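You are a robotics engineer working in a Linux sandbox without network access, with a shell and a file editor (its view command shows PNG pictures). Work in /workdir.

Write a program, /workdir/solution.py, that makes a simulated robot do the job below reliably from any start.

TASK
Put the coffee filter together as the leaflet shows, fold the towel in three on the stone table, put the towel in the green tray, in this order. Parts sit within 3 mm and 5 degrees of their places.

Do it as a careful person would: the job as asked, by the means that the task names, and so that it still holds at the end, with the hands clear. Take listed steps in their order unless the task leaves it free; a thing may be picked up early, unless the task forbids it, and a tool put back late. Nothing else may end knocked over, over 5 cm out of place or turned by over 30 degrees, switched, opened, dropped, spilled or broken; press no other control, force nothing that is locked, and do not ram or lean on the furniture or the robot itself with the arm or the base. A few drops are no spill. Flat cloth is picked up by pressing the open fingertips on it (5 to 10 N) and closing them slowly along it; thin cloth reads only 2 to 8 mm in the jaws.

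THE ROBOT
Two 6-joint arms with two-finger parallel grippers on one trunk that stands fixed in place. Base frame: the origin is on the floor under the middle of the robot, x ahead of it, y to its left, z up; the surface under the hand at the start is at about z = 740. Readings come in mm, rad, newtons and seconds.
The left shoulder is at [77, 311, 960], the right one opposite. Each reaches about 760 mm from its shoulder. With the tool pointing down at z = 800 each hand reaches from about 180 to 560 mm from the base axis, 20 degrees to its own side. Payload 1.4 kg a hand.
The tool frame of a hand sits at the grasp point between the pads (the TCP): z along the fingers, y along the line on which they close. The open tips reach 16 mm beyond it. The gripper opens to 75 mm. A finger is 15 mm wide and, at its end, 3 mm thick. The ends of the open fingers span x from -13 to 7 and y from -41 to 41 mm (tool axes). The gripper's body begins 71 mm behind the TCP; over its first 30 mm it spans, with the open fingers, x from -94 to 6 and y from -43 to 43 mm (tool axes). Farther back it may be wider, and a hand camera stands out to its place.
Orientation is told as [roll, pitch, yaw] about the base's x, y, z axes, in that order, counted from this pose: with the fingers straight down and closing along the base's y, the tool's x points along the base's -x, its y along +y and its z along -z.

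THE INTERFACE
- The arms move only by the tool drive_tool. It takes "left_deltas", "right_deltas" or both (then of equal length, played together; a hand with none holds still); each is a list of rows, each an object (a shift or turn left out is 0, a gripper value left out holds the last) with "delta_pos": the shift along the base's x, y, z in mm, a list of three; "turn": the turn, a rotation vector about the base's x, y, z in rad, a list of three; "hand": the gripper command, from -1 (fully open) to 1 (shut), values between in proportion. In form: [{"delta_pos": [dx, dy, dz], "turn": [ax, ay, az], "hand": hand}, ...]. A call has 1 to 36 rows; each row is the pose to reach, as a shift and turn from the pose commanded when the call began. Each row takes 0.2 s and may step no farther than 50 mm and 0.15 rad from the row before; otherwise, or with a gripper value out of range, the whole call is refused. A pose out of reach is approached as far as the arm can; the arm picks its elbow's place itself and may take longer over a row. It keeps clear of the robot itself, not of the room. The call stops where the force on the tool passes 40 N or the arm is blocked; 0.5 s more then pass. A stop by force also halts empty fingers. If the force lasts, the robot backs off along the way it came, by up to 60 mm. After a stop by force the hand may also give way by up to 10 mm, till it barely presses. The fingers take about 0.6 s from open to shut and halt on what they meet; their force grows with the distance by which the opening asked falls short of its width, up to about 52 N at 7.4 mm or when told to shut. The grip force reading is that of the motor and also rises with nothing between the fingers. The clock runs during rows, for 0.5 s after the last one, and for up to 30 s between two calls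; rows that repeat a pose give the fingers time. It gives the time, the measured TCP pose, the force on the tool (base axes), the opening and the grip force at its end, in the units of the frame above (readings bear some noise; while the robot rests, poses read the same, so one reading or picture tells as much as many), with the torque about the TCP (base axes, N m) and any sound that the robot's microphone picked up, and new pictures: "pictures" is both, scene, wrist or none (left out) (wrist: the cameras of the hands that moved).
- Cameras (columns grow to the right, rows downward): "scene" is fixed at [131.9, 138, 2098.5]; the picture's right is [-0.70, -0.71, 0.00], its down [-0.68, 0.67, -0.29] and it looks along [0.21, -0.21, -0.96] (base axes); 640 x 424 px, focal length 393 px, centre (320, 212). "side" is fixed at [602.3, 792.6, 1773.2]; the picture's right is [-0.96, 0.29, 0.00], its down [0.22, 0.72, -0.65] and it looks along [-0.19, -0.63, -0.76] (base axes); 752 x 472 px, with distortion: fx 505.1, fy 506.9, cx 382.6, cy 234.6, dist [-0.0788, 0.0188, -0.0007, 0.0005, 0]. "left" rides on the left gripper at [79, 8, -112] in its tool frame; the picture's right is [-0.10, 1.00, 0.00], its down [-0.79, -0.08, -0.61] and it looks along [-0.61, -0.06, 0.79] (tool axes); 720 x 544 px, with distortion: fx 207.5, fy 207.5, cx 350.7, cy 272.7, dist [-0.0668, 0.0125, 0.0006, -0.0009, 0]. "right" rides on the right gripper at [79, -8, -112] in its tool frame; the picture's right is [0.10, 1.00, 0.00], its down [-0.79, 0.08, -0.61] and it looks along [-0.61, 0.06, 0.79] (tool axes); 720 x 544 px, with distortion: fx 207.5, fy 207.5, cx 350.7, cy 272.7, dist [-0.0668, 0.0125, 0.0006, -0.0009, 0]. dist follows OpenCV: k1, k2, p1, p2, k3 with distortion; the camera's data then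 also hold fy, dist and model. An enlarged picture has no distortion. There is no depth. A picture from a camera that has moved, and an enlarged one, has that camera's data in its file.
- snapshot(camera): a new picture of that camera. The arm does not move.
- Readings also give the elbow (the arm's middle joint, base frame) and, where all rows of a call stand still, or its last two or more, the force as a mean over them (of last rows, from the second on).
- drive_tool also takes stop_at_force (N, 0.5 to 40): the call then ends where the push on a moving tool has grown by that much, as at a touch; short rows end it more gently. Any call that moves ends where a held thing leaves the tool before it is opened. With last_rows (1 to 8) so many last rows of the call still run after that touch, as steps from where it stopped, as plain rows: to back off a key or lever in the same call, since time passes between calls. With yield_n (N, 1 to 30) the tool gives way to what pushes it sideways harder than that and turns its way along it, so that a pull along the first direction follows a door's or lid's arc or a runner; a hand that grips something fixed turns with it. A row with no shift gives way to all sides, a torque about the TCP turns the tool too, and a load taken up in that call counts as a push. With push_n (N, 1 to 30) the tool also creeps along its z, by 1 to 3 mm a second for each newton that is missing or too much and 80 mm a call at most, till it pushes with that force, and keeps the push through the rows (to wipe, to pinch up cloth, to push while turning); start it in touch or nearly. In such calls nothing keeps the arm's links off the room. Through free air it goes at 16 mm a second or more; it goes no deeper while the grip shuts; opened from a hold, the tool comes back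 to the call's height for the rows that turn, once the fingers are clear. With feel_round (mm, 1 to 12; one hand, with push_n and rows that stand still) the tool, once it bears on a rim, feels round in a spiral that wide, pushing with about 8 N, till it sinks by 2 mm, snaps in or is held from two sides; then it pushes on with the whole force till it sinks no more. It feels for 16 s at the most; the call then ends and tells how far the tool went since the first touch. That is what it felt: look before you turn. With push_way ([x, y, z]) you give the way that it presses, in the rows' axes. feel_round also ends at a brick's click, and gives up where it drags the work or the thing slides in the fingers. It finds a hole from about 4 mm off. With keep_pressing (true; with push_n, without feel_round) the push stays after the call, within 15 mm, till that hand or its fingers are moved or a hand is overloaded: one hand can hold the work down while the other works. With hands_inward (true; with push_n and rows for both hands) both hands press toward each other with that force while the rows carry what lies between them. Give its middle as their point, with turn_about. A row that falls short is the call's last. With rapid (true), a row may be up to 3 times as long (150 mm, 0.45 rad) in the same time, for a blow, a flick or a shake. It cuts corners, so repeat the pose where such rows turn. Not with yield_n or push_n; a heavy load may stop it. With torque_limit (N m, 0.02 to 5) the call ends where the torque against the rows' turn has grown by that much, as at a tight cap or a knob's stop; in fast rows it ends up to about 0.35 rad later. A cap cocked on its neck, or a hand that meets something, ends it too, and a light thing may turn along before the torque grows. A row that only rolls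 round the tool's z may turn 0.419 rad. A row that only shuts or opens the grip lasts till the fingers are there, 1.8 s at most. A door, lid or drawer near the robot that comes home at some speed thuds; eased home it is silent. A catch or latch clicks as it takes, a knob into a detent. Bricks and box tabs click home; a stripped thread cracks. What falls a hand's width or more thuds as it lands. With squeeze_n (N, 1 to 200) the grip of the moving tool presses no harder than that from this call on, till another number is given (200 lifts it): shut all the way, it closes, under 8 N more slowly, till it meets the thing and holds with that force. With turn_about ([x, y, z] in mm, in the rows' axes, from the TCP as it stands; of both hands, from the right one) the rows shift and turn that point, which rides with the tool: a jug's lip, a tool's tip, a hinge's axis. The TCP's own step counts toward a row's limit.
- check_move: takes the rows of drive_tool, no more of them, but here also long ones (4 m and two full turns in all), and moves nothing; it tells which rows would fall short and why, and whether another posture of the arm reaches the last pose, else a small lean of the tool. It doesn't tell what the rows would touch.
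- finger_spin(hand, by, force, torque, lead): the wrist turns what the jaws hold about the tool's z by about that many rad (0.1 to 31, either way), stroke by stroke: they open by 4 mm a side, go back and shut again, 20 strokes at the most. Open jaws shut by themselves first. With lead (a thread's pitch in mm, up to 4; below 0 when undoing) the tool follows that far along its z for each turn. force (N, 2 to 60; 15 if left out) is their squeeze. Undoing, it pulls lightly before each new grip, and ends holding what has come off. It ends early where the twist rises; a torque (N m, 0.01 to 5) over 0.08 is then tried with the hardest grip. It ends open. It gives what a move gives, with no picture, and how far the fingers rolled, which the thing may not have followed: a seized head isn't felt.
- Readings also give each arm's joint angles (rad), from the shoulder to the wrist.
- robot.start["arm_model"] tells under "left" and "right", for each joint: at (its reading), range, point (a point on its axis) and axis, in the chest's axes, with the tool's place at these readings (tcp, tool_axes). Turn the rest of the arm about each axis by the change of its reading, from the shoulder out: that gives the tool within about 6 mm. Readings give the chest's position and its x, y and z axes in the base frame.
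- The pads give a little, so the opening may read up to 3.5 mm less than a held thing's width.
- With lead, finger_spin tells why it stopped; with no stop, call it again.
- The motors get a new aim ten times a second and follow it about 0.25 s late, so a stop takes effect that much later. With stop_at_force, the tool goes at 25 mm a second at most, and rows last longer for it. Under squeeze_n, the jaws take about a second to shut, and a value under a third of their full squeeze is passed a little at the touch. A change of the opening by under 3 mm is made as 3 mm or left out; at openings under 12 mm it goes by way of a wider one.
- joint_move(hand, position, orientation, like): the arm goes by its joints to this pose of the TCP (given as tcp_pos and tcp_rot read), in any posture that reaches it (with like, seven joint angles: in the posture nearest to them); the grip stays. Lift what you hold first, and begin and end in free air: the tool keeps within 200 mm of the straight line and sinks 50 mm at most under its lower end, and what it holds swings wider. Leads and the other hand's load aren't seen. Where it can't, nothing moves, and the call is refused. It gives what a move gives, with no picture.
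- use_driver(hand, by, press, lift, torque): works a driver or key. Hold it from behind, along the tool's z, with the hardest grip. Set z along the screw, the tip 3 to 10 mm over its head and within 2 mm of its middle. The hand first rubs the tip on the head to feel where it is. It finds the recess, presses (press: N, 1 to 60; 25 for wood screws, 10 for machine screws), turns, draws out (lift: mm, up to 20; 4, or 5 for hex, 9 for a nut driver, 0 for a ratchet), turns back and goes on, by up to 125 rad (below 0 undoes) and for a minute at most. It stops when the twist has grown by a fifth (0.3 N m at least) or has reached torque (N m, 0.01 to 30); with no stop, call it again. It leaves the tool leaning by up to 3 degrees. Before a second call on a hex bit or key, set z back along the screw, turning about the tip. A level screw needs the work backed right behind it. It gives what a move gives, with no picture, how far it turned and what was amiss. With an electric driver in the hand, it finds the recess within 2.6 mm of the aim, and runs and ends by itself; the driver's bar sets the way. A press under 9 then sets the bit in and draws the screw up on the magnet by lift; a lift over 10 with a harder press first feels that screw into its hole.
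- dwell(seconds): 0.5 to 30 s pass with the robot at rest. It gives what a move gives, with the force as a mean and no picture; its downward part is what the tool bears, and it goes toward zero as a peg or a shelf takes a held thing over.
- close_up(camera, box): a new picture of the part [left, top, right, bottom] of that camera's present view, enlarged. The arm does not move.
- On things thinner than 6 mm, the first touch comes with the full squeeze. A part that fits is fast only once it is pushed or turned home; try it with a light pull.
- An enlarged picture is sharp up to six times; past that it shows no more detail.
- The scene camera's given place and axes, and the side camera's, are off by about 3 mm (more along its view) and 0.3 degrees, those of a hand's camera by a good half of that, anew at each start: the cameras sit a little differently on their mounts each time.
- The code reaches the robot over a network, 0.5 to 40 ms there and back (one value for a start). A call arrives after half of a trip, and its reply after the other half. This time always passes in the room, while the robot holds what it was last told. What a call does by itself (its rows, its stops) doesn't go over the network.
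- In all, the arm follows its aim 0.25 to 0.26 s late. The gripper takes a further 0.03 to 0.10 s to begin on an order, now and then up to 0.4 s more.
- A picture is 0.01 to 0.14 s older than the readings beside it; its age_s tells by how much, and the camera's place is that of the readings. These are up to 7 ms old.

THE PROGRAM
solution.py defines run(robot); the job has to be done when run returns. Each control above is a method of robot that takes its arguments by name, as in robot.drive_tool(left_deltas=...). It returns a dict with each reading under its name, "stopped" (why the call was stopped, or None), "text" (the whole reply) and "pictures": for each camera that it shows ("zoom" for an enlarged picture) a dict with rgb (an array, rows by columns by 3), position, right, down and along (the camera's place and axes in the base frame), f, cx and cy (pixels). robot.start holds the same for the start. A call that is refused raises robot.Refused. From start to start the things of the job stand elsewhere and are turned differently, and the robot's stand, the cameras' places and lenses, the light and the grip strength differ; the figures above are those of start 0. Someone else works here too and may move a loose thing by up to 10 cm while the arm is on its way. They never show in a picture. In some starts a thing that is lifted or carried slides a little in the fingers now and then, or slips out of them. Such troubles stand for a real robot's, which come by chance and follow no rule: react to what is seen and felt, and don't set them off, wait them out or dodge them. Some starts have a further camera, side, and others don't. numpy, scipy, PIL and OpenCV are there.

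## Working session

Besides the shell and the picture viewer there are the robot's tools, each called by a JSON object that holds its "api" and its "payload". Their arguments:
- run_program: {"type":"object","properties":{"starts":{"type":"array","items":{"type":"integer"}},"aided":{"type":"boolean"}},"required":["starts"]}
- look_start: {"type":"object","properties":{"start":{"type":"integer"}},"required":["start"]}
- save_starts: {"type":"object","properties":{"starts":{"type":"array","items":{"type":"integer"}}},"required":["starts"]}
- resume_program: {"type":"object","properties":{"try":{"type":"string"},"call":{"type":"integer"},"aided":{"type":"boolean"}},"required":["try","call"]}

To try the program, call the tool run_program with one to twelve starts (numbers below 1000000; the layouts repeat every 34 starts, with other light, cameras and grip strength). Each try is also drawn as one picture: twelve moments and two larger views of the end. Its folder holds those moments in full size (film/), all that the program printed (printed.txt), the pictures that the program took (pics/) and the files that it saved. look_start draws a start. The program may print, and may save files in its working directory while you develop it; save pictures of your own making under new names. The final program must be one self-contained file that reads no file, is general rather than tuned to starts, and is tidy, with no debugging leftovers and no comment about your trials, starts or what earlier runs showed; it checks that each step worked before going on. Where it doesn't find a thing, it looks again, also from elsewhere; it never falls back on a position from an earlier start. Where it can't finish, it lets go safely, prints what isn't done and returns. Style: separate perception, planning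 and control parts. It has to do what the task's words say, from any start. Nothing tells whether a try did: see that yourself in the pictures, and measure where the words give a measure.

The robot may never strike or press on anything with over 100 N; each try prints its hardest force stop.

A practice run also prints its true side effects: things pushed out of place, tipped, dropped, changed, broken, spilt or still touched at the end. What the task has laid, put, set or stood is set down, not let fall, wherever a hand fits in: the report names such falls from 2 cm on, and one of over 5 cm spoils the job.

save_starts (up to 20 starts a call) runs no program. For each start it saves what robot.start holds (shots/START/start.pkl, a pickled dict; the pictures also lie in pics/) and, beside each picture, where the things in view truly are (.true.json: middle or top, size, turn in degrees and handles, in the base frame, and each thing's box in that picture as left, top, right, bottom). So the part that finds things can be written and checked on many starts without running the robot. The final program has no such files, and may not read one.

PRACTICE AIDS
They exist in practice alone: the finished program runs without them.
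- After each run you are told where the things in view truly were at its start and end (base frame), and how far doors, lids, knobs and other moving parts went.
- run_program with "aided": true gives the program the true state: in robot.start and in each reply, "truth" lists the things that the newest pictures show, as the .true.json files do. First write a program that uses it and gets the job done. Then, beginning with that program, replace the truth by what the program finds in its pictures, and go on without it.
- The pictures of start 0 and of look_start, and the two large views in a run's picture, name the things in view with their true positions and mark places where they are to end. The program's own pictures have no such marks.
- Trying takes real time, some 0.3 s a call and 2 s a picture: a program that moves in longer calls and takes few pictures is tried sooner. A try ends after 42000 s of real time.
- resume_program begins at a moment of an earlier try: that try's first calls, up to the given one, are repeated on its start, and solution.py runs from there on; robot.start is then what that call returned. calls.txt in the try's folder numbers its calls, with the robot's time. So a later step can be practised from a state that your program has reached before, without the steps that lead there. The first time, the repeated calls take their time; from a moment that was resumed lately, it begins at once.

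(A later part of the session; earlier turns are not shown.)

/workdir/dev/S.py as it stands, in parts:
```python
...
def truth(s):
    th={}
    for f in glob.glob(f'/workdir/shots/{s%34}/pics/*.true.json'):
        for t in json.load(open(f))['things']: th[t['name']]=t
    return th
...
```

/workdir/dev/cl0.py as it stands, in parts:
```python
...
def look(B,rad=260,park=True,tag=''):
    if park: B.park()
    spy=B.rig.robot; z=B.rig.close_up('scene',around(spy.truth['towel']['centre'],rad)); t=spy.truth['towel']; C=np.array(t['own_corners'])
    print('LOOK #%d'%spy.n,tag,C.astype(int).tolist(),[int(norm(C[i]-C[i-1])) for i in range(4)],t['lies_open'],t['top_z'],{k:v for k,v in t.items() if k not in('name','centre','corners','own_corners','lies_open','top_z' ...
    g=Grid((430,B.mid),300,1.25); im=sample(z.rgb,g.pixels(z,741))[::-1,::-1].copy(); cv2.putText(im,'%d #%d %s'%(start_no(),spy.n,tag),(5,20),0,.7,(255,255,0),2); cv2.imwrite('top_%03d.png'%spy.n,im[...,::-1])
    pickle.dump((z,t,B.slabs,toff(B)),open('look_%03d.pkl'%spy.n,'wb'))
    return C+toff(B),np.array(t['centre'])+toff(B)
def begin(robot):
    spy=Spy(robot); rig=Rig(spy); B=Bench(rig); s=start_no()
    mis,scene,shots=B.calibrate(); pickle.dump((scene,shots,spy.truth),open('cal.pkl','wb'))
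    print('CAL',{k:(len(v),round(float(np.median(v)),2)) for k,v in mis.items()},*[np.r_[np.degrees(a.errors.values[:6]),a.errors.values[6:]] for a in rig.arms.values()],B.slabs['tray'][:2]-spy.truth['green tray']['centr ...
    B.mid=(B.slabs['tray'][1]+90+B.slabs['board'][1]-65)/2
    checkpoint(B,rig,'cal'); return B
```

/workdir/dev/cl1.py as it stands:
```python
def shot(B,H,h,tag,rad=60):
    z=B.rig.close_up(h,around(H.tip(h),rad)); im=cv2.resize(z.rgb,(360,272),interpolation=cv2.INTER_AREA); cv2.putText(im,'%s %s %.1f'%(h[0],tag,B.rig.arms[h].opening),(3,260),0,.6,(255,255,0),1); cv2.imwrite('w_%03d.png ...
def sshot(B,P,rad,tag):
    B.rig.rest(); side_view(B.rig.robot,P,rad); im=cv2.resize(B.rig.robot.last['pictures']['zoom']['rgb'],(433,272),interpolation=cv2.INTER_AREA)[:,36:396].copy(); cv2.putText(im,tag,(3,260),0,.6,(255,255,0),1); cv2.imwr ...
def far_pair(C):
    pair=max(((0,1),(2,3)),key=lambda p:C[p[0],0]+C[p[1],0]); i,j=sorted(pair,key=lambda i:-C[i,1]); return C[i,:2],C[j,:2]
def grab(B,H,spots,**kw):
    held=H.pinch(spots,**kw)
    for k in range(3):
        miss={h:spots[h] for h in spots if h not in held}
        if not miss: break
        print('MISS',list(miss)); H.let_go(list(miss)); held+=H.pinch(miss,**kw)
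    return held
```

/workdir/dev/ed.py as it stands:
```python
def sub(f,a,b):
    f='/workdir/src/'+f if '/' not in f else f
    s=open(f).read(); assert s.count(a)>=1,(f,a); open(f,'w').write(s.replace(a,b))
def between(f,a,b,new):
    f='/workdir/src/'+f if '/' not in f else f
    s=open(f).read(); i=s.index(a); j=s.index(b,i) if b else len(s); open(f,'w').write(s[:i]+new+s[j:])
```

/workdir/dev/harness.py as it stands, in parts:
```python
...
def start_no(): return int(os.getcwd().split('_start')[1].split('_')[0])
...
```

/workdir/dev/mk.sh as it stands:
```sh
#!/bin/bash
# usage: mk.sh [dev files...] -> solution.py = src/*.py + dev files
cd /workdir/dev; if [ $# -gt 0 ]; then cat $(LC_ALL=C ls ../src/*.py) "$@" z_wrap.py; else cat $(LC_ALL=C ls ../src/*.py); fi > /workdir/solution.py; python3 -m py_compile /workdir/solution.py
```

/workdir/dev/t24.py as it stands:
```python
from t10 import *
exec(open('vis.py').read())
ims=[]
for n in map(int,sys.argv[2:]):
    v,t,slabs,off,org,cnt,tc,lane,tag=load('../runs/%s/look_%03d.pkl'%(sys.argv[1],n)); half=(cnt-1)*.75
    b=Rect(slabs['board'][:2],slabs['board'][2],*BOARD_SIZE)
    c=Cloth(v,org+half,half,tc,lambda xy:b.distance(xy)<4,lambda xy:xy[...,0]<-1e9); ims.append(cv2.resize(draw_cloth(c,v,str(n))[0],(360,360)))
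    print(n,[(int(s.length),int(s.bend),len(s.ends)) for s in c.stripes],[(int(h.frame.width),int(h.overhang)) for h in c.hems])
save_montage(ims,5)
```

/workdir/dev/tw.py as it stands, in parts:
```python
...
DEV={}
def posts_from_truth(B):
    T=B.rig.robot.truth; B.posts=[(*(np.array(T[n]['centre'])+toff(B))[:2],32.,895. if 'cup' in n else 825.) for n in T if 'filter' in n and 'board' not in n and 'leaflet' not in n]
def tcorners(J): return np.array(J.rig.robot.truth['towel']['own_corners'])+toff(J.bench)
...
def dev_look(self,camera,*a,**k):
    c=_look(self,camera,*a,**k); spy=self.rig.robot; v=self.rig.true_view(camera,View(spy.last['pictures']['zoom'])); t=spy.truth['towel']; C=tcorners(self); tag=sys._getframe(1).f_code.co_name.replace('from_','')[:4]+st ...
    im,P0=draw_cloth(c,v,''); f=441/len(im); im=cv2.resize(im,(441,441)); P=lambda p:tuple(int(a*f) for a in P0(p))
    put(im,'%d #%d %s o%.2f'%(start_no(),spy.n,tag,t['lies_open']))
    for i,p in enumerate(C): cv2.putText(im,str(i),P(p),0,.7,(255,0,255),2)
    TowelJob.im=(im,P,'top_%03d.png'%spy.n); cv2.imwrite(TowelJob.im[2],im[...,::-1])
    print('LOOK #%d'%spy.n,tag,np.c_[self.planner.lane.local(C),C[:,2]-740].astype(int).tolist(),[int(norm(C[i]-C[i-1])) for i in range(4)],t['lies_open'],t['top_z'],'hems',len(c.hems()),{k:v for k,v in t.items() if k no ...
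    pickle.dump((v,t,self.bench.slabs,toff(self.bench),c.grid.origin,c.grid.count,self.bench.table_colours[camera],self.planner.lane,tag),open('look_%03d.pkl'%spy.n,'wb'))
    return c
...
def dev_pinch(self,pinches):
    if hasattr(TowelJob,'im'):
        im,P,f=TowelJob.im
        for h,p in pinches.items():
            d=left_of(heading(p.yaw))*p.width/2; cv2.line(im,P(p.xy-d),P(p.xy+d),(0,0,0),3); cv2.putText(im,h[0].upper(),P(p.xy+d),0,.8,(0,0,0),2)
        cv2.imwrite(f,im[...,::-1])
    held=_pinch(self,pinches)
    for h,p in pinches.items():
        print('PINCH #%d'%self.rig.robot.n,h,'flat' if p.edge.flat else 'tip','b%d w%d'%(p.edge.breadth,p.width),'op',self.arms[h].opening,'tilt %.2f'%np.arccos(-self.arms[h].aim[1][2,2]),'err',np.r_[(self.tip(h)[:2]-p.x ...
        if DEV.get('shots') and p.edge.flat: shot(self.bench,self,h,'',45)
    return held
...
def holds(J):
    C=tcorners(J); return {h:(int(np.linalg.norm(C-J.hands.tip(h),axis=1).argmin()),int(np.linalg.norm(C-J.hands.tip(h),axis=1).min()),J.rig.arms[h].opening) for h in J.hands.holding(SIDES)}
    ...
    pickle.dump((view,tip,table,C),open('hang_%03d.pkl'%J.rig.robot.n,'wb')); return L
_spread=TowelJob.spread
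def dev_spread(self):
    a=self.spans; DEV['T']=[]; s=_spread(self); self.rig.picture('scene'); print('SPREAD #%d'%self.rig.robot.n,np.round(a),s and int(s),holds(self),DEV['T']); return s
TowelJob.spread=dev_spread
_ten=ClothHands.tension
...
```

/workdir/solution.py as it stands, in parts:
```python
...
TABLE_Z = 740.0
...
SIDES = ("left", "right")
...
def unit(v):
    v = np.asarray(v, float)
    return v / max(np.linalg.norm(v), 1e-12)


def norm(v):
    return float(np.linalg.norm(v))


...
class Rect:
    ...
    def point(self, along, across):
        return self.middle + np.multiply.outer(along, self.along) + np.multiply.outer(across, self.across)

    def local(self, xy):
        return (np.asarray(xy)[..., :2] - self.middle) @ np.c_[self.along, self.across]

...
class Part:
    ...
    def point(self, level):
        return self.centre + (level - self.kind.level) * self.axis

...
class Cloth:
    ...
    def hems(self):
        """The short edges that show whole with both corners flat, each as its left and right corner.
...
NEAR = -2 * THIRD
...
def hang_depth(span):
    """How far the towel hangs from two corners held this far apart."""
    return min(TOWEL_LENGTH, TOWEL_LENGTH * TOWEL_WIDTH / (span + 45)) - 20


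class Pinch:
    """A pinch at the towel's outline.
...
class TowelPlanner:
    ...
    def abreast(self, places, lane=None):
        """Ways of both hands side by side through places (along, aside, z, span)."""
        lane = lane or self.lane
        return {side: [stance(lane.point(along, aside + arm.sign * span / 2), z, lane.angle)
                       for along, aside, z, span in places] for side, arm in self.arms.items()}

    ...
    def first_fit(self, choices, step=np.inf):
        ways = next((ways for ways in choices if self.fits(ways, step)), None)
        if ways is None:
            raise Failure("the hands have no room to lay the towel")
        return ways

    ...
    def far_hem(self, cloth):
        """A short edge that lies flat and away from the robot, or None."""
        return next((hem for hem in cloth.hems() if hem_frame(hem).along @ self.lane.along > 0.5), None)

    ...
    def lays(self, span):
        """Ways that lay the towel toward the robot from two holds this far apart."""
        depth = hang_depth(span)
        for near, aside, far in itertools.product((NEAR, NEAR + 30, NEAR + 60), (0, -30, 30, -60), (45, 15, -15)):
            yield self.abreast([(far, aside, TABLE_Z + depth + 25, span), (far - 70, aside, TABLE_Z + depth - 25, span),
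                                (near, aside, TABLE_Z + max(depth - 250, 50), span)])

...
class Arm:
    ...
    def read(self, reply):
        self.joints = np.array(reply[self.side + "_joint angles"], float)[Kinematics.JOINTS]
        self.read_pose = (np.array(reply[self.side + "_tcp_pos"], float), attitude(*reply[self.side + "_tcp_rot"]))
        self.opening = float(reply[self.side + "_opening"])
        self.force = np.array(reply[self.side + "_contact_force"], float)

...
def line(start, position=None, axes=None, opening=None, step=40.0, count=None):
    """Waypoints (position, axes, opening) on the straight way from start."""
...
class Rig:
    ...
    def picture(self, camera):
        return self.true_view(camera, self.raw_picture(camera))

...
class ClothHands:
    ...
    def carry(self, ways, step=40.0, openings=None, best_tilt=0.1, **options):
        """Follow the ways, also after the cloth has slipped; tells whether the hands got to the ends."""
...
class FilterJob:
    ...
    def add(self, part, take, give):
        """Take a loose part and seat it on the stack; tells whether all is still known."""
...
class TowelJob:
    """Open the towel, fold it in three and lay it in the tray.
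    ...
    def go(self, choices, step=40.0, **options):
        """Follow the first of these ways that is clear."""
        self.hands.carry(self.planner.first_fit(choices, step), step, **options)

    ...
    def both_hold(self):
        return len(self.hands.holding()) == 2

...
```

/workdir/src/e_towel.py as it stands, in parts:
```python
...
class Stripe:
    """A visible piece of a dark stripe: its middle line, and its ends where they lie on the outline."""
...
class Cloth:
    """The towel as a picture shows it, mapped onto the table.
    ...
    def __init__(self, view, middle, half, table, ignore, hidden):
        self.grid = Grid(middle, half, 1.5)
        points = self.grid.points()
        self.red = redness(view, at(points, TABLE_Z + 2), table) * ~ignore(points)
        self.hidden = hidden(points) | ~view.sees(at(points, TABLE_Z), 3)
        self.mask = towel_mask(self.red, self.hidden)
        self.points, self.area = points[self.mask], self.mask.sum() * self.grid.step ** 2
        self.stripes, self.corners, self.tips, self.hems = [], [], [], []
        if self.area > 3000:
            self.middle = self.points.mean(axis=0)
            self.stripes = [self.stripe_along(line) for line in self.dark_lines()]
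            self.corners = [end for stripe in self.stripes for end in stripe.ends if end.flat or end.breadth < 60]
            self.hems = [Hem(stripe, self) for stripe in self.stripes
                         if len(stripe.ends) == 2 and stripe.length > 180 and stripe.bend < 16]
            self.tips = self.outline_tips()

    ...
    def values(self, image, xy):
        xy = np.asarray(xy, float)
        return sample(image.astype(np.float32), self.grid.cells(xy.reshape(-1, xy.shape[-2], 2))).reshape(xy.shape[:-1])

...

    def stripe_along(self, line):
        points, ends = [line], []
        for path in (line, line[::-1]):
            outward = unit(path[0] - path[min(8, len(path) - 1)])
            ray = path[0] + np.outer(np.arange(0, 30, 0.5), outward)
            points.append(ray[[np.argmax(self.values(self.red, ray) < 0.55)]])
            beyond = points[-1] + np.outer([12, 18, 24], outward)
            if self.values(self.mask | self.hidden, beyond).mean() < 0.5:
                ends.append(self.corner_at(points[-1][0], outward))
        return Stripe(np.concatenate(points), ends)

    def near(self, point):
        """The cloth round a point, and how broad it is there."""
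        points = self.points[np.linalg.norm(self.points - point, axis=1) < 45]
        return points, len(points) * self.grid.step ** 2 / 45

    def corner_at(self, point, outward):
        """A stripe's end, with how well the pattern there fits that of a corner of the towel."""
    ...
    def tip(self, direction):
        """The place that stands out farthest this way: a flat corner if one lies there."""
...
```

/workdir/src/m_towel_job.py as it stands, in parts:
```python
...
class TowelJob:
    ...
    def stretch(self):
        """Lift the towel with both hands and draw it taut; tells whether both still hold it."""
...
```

View /workdir/dev/m.png

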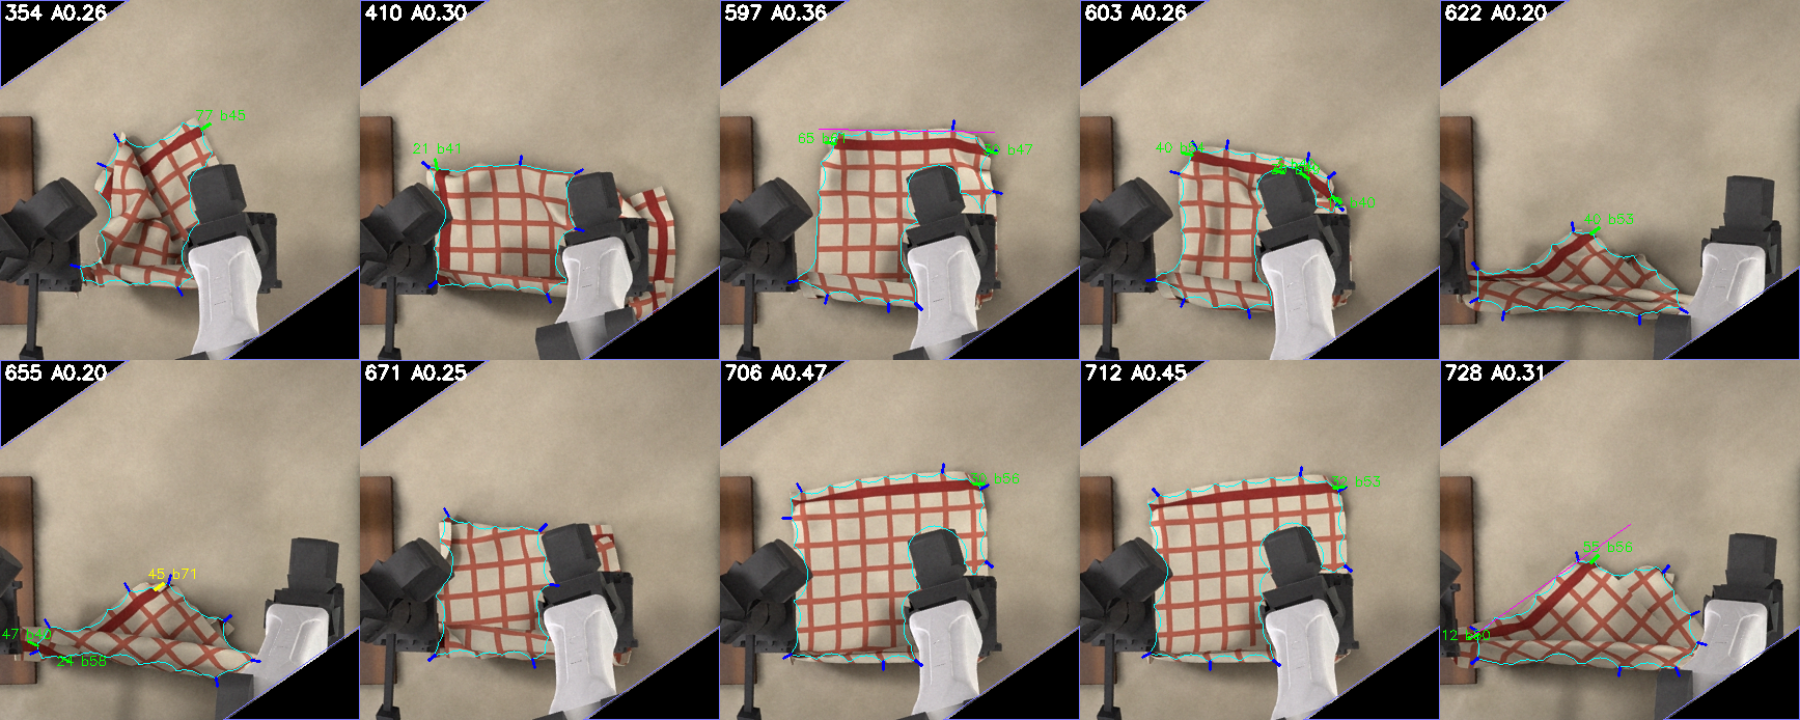

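```bash
cd /workdir/dev; python3 - <<'E'
from ed import *
between('e_towel.py','    def stripe_along(self','    def near(self','''    def stripe_along(self, line):
        points, ends = [line], []
        for path in (line, line[::-1]):
            outward = unit(path[0] - path[min(8, len(path) - 1)])
            ray = path[0] + np.outer(np.arange(120), outward)
            dark, rim = np.argmax(self.values(self.red, ray) < 0.55), np.argmin(self.values(self.mask, ray) > 0.5)
            points.append(ray[[dark]])
            if rim - dark < (75 if len(line) > 25 else 25) and not self.values(self.hidden, ray[:rim + 15]).any():
                ends.append(self.corner_at(ray[dark if rim - dark < 8 else rim - 2], outward))
        return Stripe(np.concatenate(points), ends)

''')
sub('e_towel.py','stripe.length > 180 and','stripe.length > 170 and')
E
python3 t24.py 027_start17 354 410 597 603 622 655 671 706 712 728 | head -12
python3 - <<'E'
import re
s=open('tw.py').read()
s=s.replace("'hems',len(c.hems()),","'hems',[(int(h.frame.width),int(h.stripe.length),int(h.stripe.bend),int(h.overhang)) for h in c.hems],")
s=s.replace("""_spread=TowelJob.spread
def dev_spread(self):
    a=self.spans; DEV['T']=[]; s=_spread(self); self.rig.picture('scene'); print('SPREAD #%d'%self.rig.robot.n,np.round(a),s and int(s),holds(self),DEV['T']); return s
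TowelJob.spread=dev_spread""","""_spread=TowelJob.stretch
def dev_spread(self):
    a=self.span; DEV['T']=[]; s=_spread(self); self.rig.picture('scene'); print('SPREAD #%d'%self.rig.robot.n,int(a),int(self.span),holds(self),DEV['T'][-2:],'hang',int(self.hands.tip('left')[2]-tcorners(self)[:,2].min()),'of',int(self.hands.tip('left')[2]-740)); return s
TowelJob.stretch=dev_spread""")
s=s.replace("'flat' if p.edge.flat else 'tip','b%d w%d'%(p.edge.breadth,p.width)","'flat' if p.edge.flat else 'end' if p.edge.striped else 'tip','b%d w%d r%.2f'%(p.edge.breadth,p.width,abs(p.roll))")
s+='''_pi=Pinch.__init__
def dev_pi(self,*a):
    if DEV.get('roll'): self.ROLL=DEV['roll']
    _pi(self,*a)
Pinch.__init__=dev_pi
'''
open('tw.py','w').write(s)
E
cat > e19.py <<'E'
def technique(J,k):
    P,H,span=J.planner,J.hands,J.span; D=hang_depth(span); low=TABLE_Z+max(D-270,50)
    def ways(places):
        for near,aside,back in itertools.product((NEAR,NEAR+30,NEAR+60),(0,-30,30,-60),(0,40,80,120)): yield P.abreast([(a,aside,z,span) for a,z in places(near,back)])
    def fast(places):
        w=P.first_fit(ways(places),np.inf); H.carry({h:w[h][:1] for h in SIDES}); H.carry({h:w[h][1:] for h in SIDES},np.inf,rapid=True); return int(P.lane.local(w['left'][0][:2])[0])
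    top=TABLE_Z+D+20
    def slope(a,z,near,n): return [(a+(near-a)*u,z+(low-z)*u) for u in np.arange(1,n+1)/n]
    if k=='slow': J.go(P.lays(span))
    if k=='fast': return fast(lambda near,b:[(130-b,top)]+slope(130-b,top,near,4))
    if k=='fling': return fast(lambda near,b:[(-130,top),(-40-b/4,top+10),(50-b/2,top+15)]+slope(50-b/2,top+15,near,4))
    if k=='shake':
        along,aside=P.lane.local(H.tip('left')/2+H.tip('right')/2)
        H.carry(P.abreast([(along+a,aside,top+20,span) for a in (70,-40,70,-40,70,-40,0,0,0,0,0,0)]),np.inf,rapid=True); J.go(P.lays(span))
def dev_lay(J):
    K=['slow','fast','fling','shake']; rng=DEV['rng']; order=list(rng.permutation(K)) if J.span<280 else list(rng.permutation(K[:3]))[:2]
    for i,k in enumerate(order):
        if i and not J.stretch(): return False
        r=technique(J,k)
        if not J.both_hold(): print('LAY',k,'slip'); return False
        c=J.look('scene',J.planner.lane.point(-90,0),260.); im,P,f=TowelJob.im; cv2.putText(im,k,(300,25),0,.9,(255,255,0),2); cv2.imwrite(f,im[...,::-1])
        C=tcorners(J); L=J.planner.lane.local(C); far=np.argsort(-L[:,0])[:2]
        print('LAY #%d'%J.rig.robot.n,k,r,'span %d'%J.span,'open',J.rig.robot.truth['towel']['lies_open'],'far',L[far,0].astype(int),'edge %d'%norm(C[far[0]]-C[far[1]]),'hem',[int(h.frame.width) for h in c.hems if h is J.planner.far_hem(c)],'corners',len(c.corners))
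    J.lays=2; return True
TowelJob.lay=dev_lay
def stop(self,hem): raise SystemError('done')
Cloth.has_first_fold=stop
def run(robot):
    B=begin(robot); B.rig.picture('scene'); posts_from_truth(B); DEV['limit']=B.rig.robot.t+200; DEV['rng']=np.random.default_rng(start_no()); DEV['roll']=(.05,.08,.11)[start_no()%3]
    J=DEV['J']=TowelJob(B); J.run()
E
python3 - <<'E'
s=open('tw.py').read()
s+='''for _n in ('from_one_hand','from_both_hands'):
    def _w(f):
        def dev_g(J):
            if J.rig.robot.t>DEV.get('limit',1e9)+60: raise SystemError('time')
            return f(J)
        return dev_g
    setattr(TowelJob,_n,_w(getattr(TowelJob,_n)))
'''
open('tw.py','w').write(s)
E
cat > undefined.py <<'E'
# crude check for names that are used but never defined in solution.py
import ast,builtins,sys
t=ast.parse(open('/workdir/solution.py').read()); d=set(dir(builtins))|{'__name__'}; attrs=set(); used={}
for n in ast.walk(t):
    if isinstance(n,(ast.FunctionDef,ast.ClassDef)): d.add(n.name); attrs.add(n.name)
    elif isinstance(n,ast.Name) and not isinstance(n.ctx,ast.Load): d.add(n.id); attrs.add(n.id)
    elif isinstance(n,ast.arg): d.add(n.arg)
    elif isinstance(n,ast.alias): d.add((n.asname or n.name).split('.')[0])
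    elif isinstance(n,ast.ExceptHandler) and n.name: d.add(n.name)
    elif isinstance(n,ast.Attribute) and not isinstance(n.ctx,ast.Load): attrs.add(n.attr)
import numpy,cv2,itertools,scipy.ndimage,copy,os,time,pickle,sys
from scipy.spatial.transform import Rotation
for o in (numpy,numpy.ndarray,numpy.linalg,cv2,itertools,scipy.ndimage,Rotation,dict,list,str,copy,os,time,pickle,sys,numpy.random.Generator,numpy.ufunc,numpy.random): attrs|=set(dir(o))
for n in ast.walk(t):
    if isinstance(n,ast.Name) and n.id not in d: print('name',n.id,n.lineno)
    if isinstance(n,ast.Attribute) and n.attr not in attrs: used.setdefault(n.attr,n.lineno)
print('attrs',used)
E
./mk.sh harness.py cl0.py cl1.py tw.py e19.py; python3 undefined.py
```

```text
354 [(107, 1, 1)] []
410 [(62, 0, 0), (55, 0, 2)] []
597 [(218, 3, 2)] [(253, 2)]
603 [(119, 1, 2), (44, 0, 2)] []
622 [(101, 1, 1)] []
655 [(95, 0, 1), (39, 0, 2)] []
671 [] []
706 [(229, 1, 2)] [(279, 0)]
712 [(240, 1, 2)] [(278, 1)]
728 [(194, 9, 2)] [(282, 3)]
name draw_cloth 2317
attrs {'ModuleType': 2251, 'drive_tool': 1467, 'dwell': 1364, 'check_move': 1480, 'co_name': 2316, 'format_exc': 2420, 'snapshot': 1497, 'f_code': 2316, 'extract_tb': 2363}
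```

{"api": "run_program", "payload": {"starts": [0,1,2,4,5,6,7,8,9,10,11,12], "aided": true}}

```text
start 0: the program ran to its end; ended at 319 s after 205 calls; force stops 0; side effects: none; picture: runs/028_start0/film.png
truly, at the start (base frame, mm): plain filter cup middle [513.0, 236.0, 777.0], turned -84.0 degrees; pierced filter chamber middle [397.0, 287.0, 779.0], turned 83.0 degrees; filter plunger middle [232.0, 169.0, 773.0], turned 129.0 degrees; filter lid middle [407.0, 206.0, 761.0], turned 90.0 degrees; towel middle [470.0, -72.0, 768.0], its own corners [[510.0, -87.0, 741.0], [473.0, -181.0, 741.0], [502.0, -144.0, 776.0], [420.0, -24.0, 743.0]], 16% lying open; stone table top [545.0, -100.0, 740.0], turned -90.0 degrees; towel tray top [346.0, -455.0, 744.0], turned -83.0 degrees; coffee filter board middle [372.0, 206.0, 744.0], turned -90.0 degrees; green tray middle [346.0, -455.0, 751.0], turned -83.0 degrees
truly, at the end (base frame, mm): plain filter cup middle [513.0, 236.0, 777.0], turned -84.0 degrees; pierced filter chamber middle [397.0, 287.0, 779.0], turned 83.0 degrees; filter plunger middle [232.0, 169.0, 773.0], turned 129.0 degrees; filter lid middle [407.0, 206.0, 761.0], turned 90.0 degrees; towel middle [325.0, -53.0, 744.0], its own corners [[260.0, 35.0, 749.0], [347.0, -188.0, 749.0], [485.0, -172.0, 741.0], [440.0, 110.0, 741.0]], 63% lying open; stone table top [545.0, -100.0, 740.0], turned -90.0 degrees; towel tray top [346.0, -455.0, 744.0], turned -83.0 degrees; green tray middle [346.0, -455.0, 751.0], turned -83.0 degrees; coffee filter board middle [372.0, 206.0, 744.0], turned -90.0 degrees

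start 1: the program ran to its end; ended at 351 s after 217 calls; force stops 0; side effects: checked towel is still touched; picture: runs/028_start1/film.png
truly, at the start (base frame, mm): plain filter cup middle [474.0, 285.0, 777.0], turned 165.0 degrees; pierced filter chamber middle [317.0, 235.0, 782.0], turned 90.0 degrees; filter plunger middle [238.0, 181.0, 773.0], turned -36.0 degrees; filter lid middle [428.0, 164.0, 760.0], turned -167.0 degrees; towel middle [431.0, -143.0, 763.0], its own corners [[503.0, -146.0, 741.0], [474.0, -235.0, 741.0], [437.0, -254.0, 765.0], [358.0, -108.0, 741.0]], 23% lying open; stone table top [545.0, -100.0, 740.0], turned -90.0 degrees; towel tray top [370.0, -391.0, 744.0], turned -110.0 degrees; green tray middle [370.0, -391.0, 751.0], turned -110.0 degrees; coffee filter board middle [352.0, 235.0, 744.0], turned -90.0 degrees
truly, at the end (base frame, mm): plain filter cup middle [474.0, 285.0, 777.0], turned 165.0 degrees; pierced filter chamber middle [317.0, 235.0, 782.0], turned 90.0 degrees; filter plunger middle [238.0, 181.0, 773.0], turned -36.0 degrees; filter lid middle [428.0, 164.0, 760.0], turned -167.0 degrees; towel middle [260.0, -61.0, 755.0], its own corners [[248.0, -239.0, 745.0], [352.0, -240.0, 741.0], [163.0, 67.0, 741.0], [231.0, 84.0, 741.0]], 38% lying open; stone table top [545.0, -100.0, 740.0], turned -90.0 degrees; towel tray top [370.0, -391.0, 744.0], turned -110.0 degrees; coffee filter board middle [352.0, 235.0, 744.0], turned -90.0 degrees; green tray middle [370.0, -391.0, 751.0], turned -110.0 degrees

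start 2: the program ran to its end; ended at 351 s after 240 calls; force stops 0; side effects: checked towel is still touched; picture: runs/028_start2/film.png
truly, at the start (base frame, mm): plain filter cup middle [568.0, 279.0, 775.0], turned -71.0 degrees; pierced filter chamber middle [372.0, 250.0, 782.0], turned 91.0 degrees; filter plunger middle [272.0, 287.0, 773.0], turned 126.0 degrees; filter lid middle [468.0, 203.0, 761.0], turned 41.0 degrees; towel middle [516.0, -14.0, 763.0], its own corners [[558.0, -32.0, 741.0], [512.0, -127.0, 741.0], [546.0, -94.0, 769.0], [583.0, 88.0, 741.0]], 22% lying open; stone table top [595.0, -50.0, 740.0], turned -90.0 degrees; towel tray top [387.0, -386.0, 744.0], turned -93.0 degrees; coffee filter board middle [407.0, 251.0, 744.0], turned -89.0 degrees; green tray middle [387.0, -386.0, 751.0], turned -93.0 degrees
truly, at the end (base frame, mm): plain filter cup middle [568.0, 279.0, 775.0], turned -71.0 degrees; pierced filter chamber middle [372.0, 250.0, 782.0], turned 91.0 degrees; filter plunger middle [272.0, 287.0, 773.0], turned 126.0 degrees; filter lid middle [468.0, 202.0, 761.0], turned 41.0 degrees; towel middle [298.0, -115.0, 754.0], its own corners [[417.0, -91.0, 753.0], [270.0, -292.0, 800.0], [282.0, -57.0, 741.0], [367.0, 73.0, 751.0]], 39% lying open; stone table top [595.0, -50.0, 740.0], turned -90.0 degrees; towel tray top [387.0, -386.0, 744.0], turned -93.0 degrees; green tray middle [387.0, -386.0, 751.0], turned -93.0 degrees; coffee filter board middle [407.0, 251.0, 744.0], turned -89.0 degrees

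start 4: the program ran to its end; ended at 277 s after 184 calls; force stops 0; side effects: none; picture: runs/028_start4/film.png
truly, at the start (base frame, mm): plain filter cup middle [577.0, 276.0, 777.0], turned -28.0 degrees; pierced filter chamber middle [318.0, 240.0, 782.0], turned -114.0 degrees; filter plunger middle [294.0, 323.0, 773.0], turned -167.0 degrees; filter lid middle [466.0, 300.0, 761.0], turned 93.0 degrees; towel middle [499.0, -58.0, 761.0], its own corners [[565.0, -69.0, 741.0], [538.0, -157.0, 741.0], [508.0, -147.0, 765.0], [416.0, 2.0, 741.0]], 23% lying open; stone table top [595.0, -50.0, 740.0], turned -90.0 degrees; towel tray top [393.0, -372.0, 744.0], turned -97.0 degrees; coffee filter board middle [431.0, 298.0, 744.0], turned -87.0 degrees; green tray middle [393.0, -372.0, 751.0], turned -97.0 degrees
truly, at the end (base frame, mm): plain filter cup middle [577.0, 276.0, 777.0], turned -28.0 degrees; pierced filter chamber middle [318.0, 240.0, 782.0], turned -114.0 degrees; filter plunger middle [294.0, 323.0, 773.0], turned -167.0 degrees; filter lid middle [466.0, 300.0, 761.0], turned 93.0 degrees; towel middle [389.0, 47.0, 745.0], its own corners [[362.0, 170.0, 754.0], [387.0, -61.0, 749.0], [561.0, -64.0, 742.0], [503.0, 211.0, 741.0]], 62% lying open; stone table top [595.0, -50.0, 740.0], turned -90.0 degrees; towel tray top [393.0, -372.0, 744.0], turned -97.0 degrees; green tray middle [393.0, -372.0, 751.0], turned -97.0 degrees; coffee filter board middle [431.0, 298.0, 744.0], turned -87.0 degrees

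start 5: the program ran to its end; ended at 262 s after 135 calls; force stops 0; side effects: none; picture: runs/028_start5/film.png
truly, at the start (base frame, mm): plain filter cup middle [520.0, 223.0, 777.0], turned -105.0 degrees; pierced filter chamber middle [410.0, 92.0, 779.0], turned 19.0 degrees; filter plunger middle [330.0, 228.0, 773.0], turned -115.0 degrees; filter lid middle [554.0, 114.0, 758.0], turned -5.0 degrees; towel middle [460.0, -211.0, 760.0], its own corners [[526.0, -224.0, 741.0], [477.0, -284.0, 741.0], [451.0, -330.0, 753.0], [359.0, -89.0, 741.0]], 29% lying open; stone table top [595.0, -150.0, 740.0], turned -90.0 degrees; towel tray top [441.0, -485.0, 744.0], turned -75.0 degrees; coffee filter board middle [406.0, 174.0, 744.0], turned -84.0 degrees; green tray middle [441.0, -485.0, 751.0], turned -75.0 degrees
truly, at the end (base frame, mm): plain filter cup middle [520.0, 223.0, 777.0], turned -105.0 degrees; pierced filter chamber middle [410.0, 92.0, 779.0], turned 19.0 degrees; filter plunger middle [330.0, 228.0, 773.0], turned -115.0 degrees; filter lid middle [554.0, 114.0, 758.0], turned -5.0 degrees; towel middle [467.0, -48.0, 748.0], its own corners [[500.0, 199.0, 749.0], [490.0, 1.0, 741.0], [426.0, -279.0, 744.0], [477.0, -121.0, 741.0]], 36% lying open; stone table top [595.0, -150.0, 740.0], turned -90.0 degrees; towel tray top [441.0, -485.0, 744.0], turned -75.0 degrees; coffee filter board middle [406.0, 174.0, 744.0], turned -84.0 degrees; green tray middle [441.0, -485.0, 751.0], turned -75.0 degrees

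start 6: the program ran to its end; ended at 312 s after 200 calls; force stops 0; side effects: none; picture: runs/028_start6/film.png
truly, at the start (base frame, mm): plain filter cup middle [526.0, 247.0, 777.0], turned 80.0 degrees; pierced filter chamber middle [490.0, 342.0, 782.0], turned -136.0 degrees; filter plunger middle [354.0, 368.0, 771.0], turned -172.0 degrees; filter lid middle [339.0, 243.0, 761.0], turned 72.0 degrees; towel middle [379.0, 31.0, 763.0], its own corners [[433.0, 37.0, 741.0], [444.0, -79.0, 741.0], [394.0, -71.0, 754.0], [272.0, 73.0, 741.0]], 25% lying open; stone table top [595.0, 0.0, 740.0], turned -90.0 degrees; towel tray top [435.0, -289.0, 744.0], turned -85.0 degrees; coffee filter board middle [453.0, 300.0, 744.0], turned -86.0 degrees; green tray middle [435.0, -289.0, 751.0], turned -85.0 degrees
truly, at the end (base frame, mm): plain filter cup middle [526.0, 247.0, 777.0], turned 80.0 degrees; pierced filter chamber middle [490.0, 342.0, 782.0], turned -136.0 degrees; filter plunger middle [354.0, 368.0, 771.0], turned -172.0 degrees; filter lid middle [339.0, 243.0, 761.0], turned 72.0 degrees; towel middle [317.0, 38.0, 749.0], its own corners [[338.0, 168.0, 746.0], [481.0, 57.0, 747.0], [403.0, -61.0, 755.0], [288.0, 141.0, 744.0]], 42% lying open; stone table top [595.0, 0.0, 740.0], turned -90.0 degrees; towel tray top [435.0, -289.0, 744.0], turned -85.0 degrees; green tray middle [435.0, -289.0, 751.0], turned -85.0 degrees; coffee filter board middle [453.0, 300.0, 744.0], turned -86.0 degrees

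start 7: the program ran to its end; ended at 295 s after 179 calls; force stops 0; side effects: none; picture: runs/028_start7/film.png
truly, at the start (base frame, mm): plain filter cup middle [532.0, 343.0, 777.0], turned 176.0 degrees; pierced filter chamber middle [377.0, 298.0, 779.0], turned 85.0 degrees; filter plunger middle [290.0, 422.0, 773.0], turned -11.0 degrees; filter lid middle [479.0, 430.0, 761.0], turned 159.0 degrees; towel middle [408.0, 105.0, 769.0], its own corners [[452.0, 114.0, 741.0], [429.0, 12.0, 741.0], [441.0, 10.0, 760.0], [335.0, 156.0, 749.0]], 16% lying open; stone table top [595.0, 50.0, 740.0], turned -90.0 degrees; towel tray top [413.0, -200.0, 744.0], turned -87.0 degrees; coffee filter board middle [406.0, 384.0, 744.0], turned -83.0 degrees; green tray middle [413.0, -200.0, 751.0], turned -87.0 degrees
truly, at the end (base frame, mm): plain filter cup middle [532.0, 343.0, 777.0], turned 176.0 degrees; pierced filter chamber middle [377.0, 298.0, 779.0], turned 85.0 degrees; filter plunger middle [290.0, 422.0, 773.0], turned -11.0 degrees; filter lid middle [479.0, 430.0, 761.0], turned 159.0 degrees; towel middle [476.0, 89.0, 751.0], its own corners [[513.0, 21.0, 746.0], [444.0, -102.0, 742.0], [417.0, 142.0, 741.0], [476.0, 317.0, 748.0]], 51% lying open; stone table top [595.0, 50.0, 740.0], turned -90.0 degrees; towel tray top [413.0, -200.0, 744.0], turned -87.0 degrees; coffee filter board middle [406.0, 384.0, 744.0], turned -83.0 degrees; green tray middle [413.0, -200.0, 751.0], turned -87.0 degrees

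start 8: the program ran to its end; ended at 341 s after 230 calls; force stops 0; side effects: checked towel is still touched; picture: runs/028_start8/film.png
truly, at the start (base frame, mm): plain filter cup middle [592.0, 292.0, 775.0], turned -130.0 degrees; pierced filter chamber middle [322.0, 299.0, 782.0], turned -100.0 degrees; filter plunger middle [340.0, 187.0, 773.0], turned -34.0 degrees; filter lid middle [496.0, 195.0, 760.0], turned -77.0 degrees; towel middle [377.0, -43.0, 763.0], its own corners [[439.0, -45.0, 741.0], [417.0, -132.0, 741.0], [411.0, -130.0, 741.0], [278.0, -28.0, 741.0]], 20% lying open; stone table top [595.0, -50.0, 740.0], turned -90.0 degrees; towel tray top [418.0, -310.0, 744.0], turned -82.0 degrees; coffee filter board middle [436.0, 256.0, 744.0], turned -80.0 degrees; green tray middle [418.0, -310.0, 751.0], turned -82.0 degrees
truly, at the end (base frame, mm): plain filter cup middle [592.0, 292.0, 775.0], turned -130.0 degrees; pierced filter chamber middle [322.0, 299.0, 782.0], turned -100.0 degrees; filter plunger middle [340.0, 187.0, 773.0], turned -34.0 degrees; filter lid middle [496.0, 195.0, 760.0], turned -77.0 degrees; towel middle [294.0, 127.0, 785.0], its own corners [[242.0, 46.0, 754.0], [395.0, 41.0, 745.0], [228.0, 238.0, 792.0], [264.0, 199.0, 854.0]], 26% lying open; stone table top [595.0, -50.0, 740.0], turned -90.0 degrees; towel tray top [418.0, -310.0, 744.0], turned -82.0 degrees; coffee filter board middle [436.0, 256.0, 744.0], turned -80.0 degrees; green tray middle [418.0, -310.0, 751.0], turned -82.0 degrees

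start 9: the program ran to its end; ended at 349 s after 237 calls; force stops 0; side effects: checked towel is still touched; picture: runs/028_start9/film.png
truly, at the start (base frame, mm): plain filter cup middle [554.0, 298.0, 777.0], turned -171.0 degrees; pierced filter chamber middle [398.0, 247.0, 782.0], turned 94.0 degrees; filter plunger middle [271.0, 202.0, 770.0], turned 70.0 degrees; filter lid middle [291.0, 314.0, 759.0], turned -177.0 degrees; towel middle [346.0, -33.0, 758.0], its own corners [[423.0, -16.0, 741.0], [453.0, -107.0, 741.0], [405.0, -119.0, 772.0], [238.0, -23.0, 750.0]], 25% lying open; stone table top [595.0, -50.0, 740.0], turned -90.0 degrees; towel tray top [453.0, -388.0, 744.0], turned -81.0 degrees; coffee filter board middle [433.0, 249.0, 744.0], turned -86.0 degrees
truly, at the end (base frame, mm): plain filter cup middle [554.0, 298.0, 777.0], turned -171.0 degrees; pierced filter chamber middle [398.0, 247.0, 782.0], turned 94.0 degrees; filter plunger middle [271.0, 202.0, 770.0], turned 70.0 degrees; filter lid middle [291.0, 314.0, 759.0], turned -177.0 degrees; towel middle [343.0, -17.0, 756.0], its own corners [[424.0, -117.0, 743.0], [298.0, -229.0, 752.0], [443.0, 67.0, 741.0], [345.0, 163.0, 796.0]], 39% lying open; stone table top [595.0, -50.0, 740.0], turned -90.0 degrees; towel tray top [453.0, -388.0, 744.0], turned -81.0 degrees; coffee filter board middle [433.0, 249.0, 744.0], turned -86.0 degrees; green tray middle [453.0, -388.0, 751.0], turned -81.0 degrees

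start 10: the program ran to its end; ended at 322 s after 229 calls; force stops 0; side effects: checked towel is still touched; picture: runs/028_start10/film.png
truly, at the start (base frame, mm): plain filter cup middle [511.0, 220.0, 777.0], turned -24.0 degrees; pierced filter chamber middle [294.0, 216.0, 782.0], turned -155.0 degrees; filter plunger middle [509.0, 129.0, 771.0], turned 77.0 degrees; filter lid middle [414.0, 207.0, 761.0], turned 88.0 degrees; towel middle [448.0, -122.0, 766.0], its own corners [[490.0, -137.0, 741.0], [479.0, -233.0, 741.0], [466.0, -190.0, 757.0], [443.0, 1.0, 741.0]], 18% lying open; stone table top [545.0, -100.0, 740.0], turned -90.0 degrees; towel tray top [386.0, -439.0, 744.0], turned -104.0 degrees; coffee filter board middle [379.0, 208.0, 744.0], turned -92.0 degrees; green tray middle [386.0, -439.0, 751.0], turned -104.0 degrees
truly, at the end (base frame, mm): plain filter cup middle [511.0, 220.0, 777.0], turned -24.0 degrees; pierced filter chamber middle [294.0, 216.0, 782.0], turned -155.0 degrees; filter plunger middle [509.0, 129.0, 771.0], turned 77.0 degrees; filter lid middle [414.0, 207.0, 761.0], turned 88.0 degrees; towel middle [309.0, 0.0, 759.0], its own corners [[257.0, 115.0, 819.0], [277.0, 40.0, 741.0], [293.0, -150.0, 746.0], [278.0, -40.0, 741.0]], 23% lying open; stone table top [545.0, -100.0, 740.0], turned -90.0 degrees; towel tray top [386.0, -439.0, 744.0], turned -104.0 degrees; coffee filter board middle [379.0, 208.0, 744.0], turned -92.0 degrees; green tray middle [386.0, -439.0, 751.0], turned -104.0 degrees; mint chutney pot middle [465.0, 385.0, 523.0], turned -90.0 degrees; kulfi mould board middle [585.0, 155.0, 515.0], turned -90.0 degrees

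start 11: the program ran to its end; ended at 352 s after 256 calls; force stops 0; side effects: checked towel is still touched; picture: runs/028_start11/film.png
truly, at the start (base frame, mm): plain filter cup middle [534.0, 152.0, 777.0], turned 88.0 degrees; pierced filter chamber middle [382.0, 264.0, 782.0], turned 58.0 degrees; filter plunger middle [221.0, 244.0, 770.0], turned -57.0 degrees; filter lid middle [521.0, 233.0, 761.0], turned 69.0 degrees; towel middle [434.0, -112.0, 762.0], its own corners [[481.0, -129.0, 741.0], [442.0, -219.0, 741.0], [453.0, -206.0, 752.0], [454.0, 2.0, 741.0]], 21% lying open; stone table top [545.0, -100.0, 740.0], turned -90.0 degrees; towel tray top [370.0, -419.0, 744.0], turned -86.0 degrees; green tray middle [370.0, -419.0, 751.0], turned -86.0 degrees; coffee filter board middle [385.0, 204.0, 744.0], turned -89.0 degrees
truly, at the end (base frame, mm): plain filter cup middle [534.0, 152.0, 777.0], turned 88.0 degrees; pierced filter chamber middle [382.0, 264.0, 782.0], turned 58.0 degrees; filter plunger middle [221.0, 244.0, 770.0], turned -57.0 degrees; filter lid middle [521.0, 233.0, 761.0], turned 69.0 degrees; towel middle [382.0, -69.0, 745.0], its own corners [[289.0, 74.0, 797.0], [256.0, -164.0, 742.0], [485.0, -231.0, 741.0], [523.0, 52.0, 743.0]], 77% lying open; stone table top [545.0, -100.0, 740.0], turned -90.0 degrees; towel tray top [370.0, -419.0, 744.0], turned -86.0 degrees; coffee filter board middle [385.0, 204.0, 744.0], turned -89.0 degrees; green tray middle [370.0, -419.0, 751.0], turned -86.0 degrees

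start 12: the program ran to its end; ended at 253 s after 191 calls; force stops 0; side effects: none; picture: runs/028_start12/film.png
truly, at the start (base frame, mm): plain filter cup middle [502.0, 264.0, 777.0], turned 50.0 degrees; pierced filter chamber middle [341.0, 327.0, 782.0], turned 78.0 degrees; filter plunger middle [239.0, 368.0, 773.0], turned 149.0 degrees; filter lid middle [492.0, 373.0, 758.0], turned -17.0 degrees; towel middle [447.0, -10.0, 764.0], its own corners [[492.0, -22.0, 741.0], [464.0, -126.0, 741.0], [477.0, -89.0, 764.0], [478.0, 102.0, 741.0]], 21% lying open; stone table top [545.0, 0.0, 740.0], turned -90.0 degrees; towel tray top [337.0, -246.0, 744.0], turned -89.0 degrees; green tray middle [337.0, -246.0, 751.0], turned -89.0 degrees; coffee filter board middle [375.0, 320.0, 744.0], turned -102.0 degrees
truly, at the end (base frame, mm): plain filter cup middle [502.0, 264.0, 777.0], turned 50.0 degrees; pierced filter chamber middle [341.0, 327.0, 782.0], turned 78.0 degrees; filter plunger middle [239.0, 368.0, 773.0], turned 149.0 degrees; filter lid middle [492.0, 373.0, 758.0], turned -17.0 degrees; towel middle [343.0, 54.0, 744.0], its own corners [[363.0, 184.0, 743.0], [324.0, -76.0, 743.0], [477.0, -93.0, 741.0], [483.0, 190.0, 741.0]], 60% lying open; stone table top [545.0, 0.0, 740.0], turned -90.0 degrees; towel tray top [337.0, -246.0, 744.0], turned -89.0 degrees; coffee filter board middle [375.0, 320.0, 744.0], turned -102.0 degrees; green tray middle [337.0, -246.0, 751.0], turned -89.0 degrees
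```

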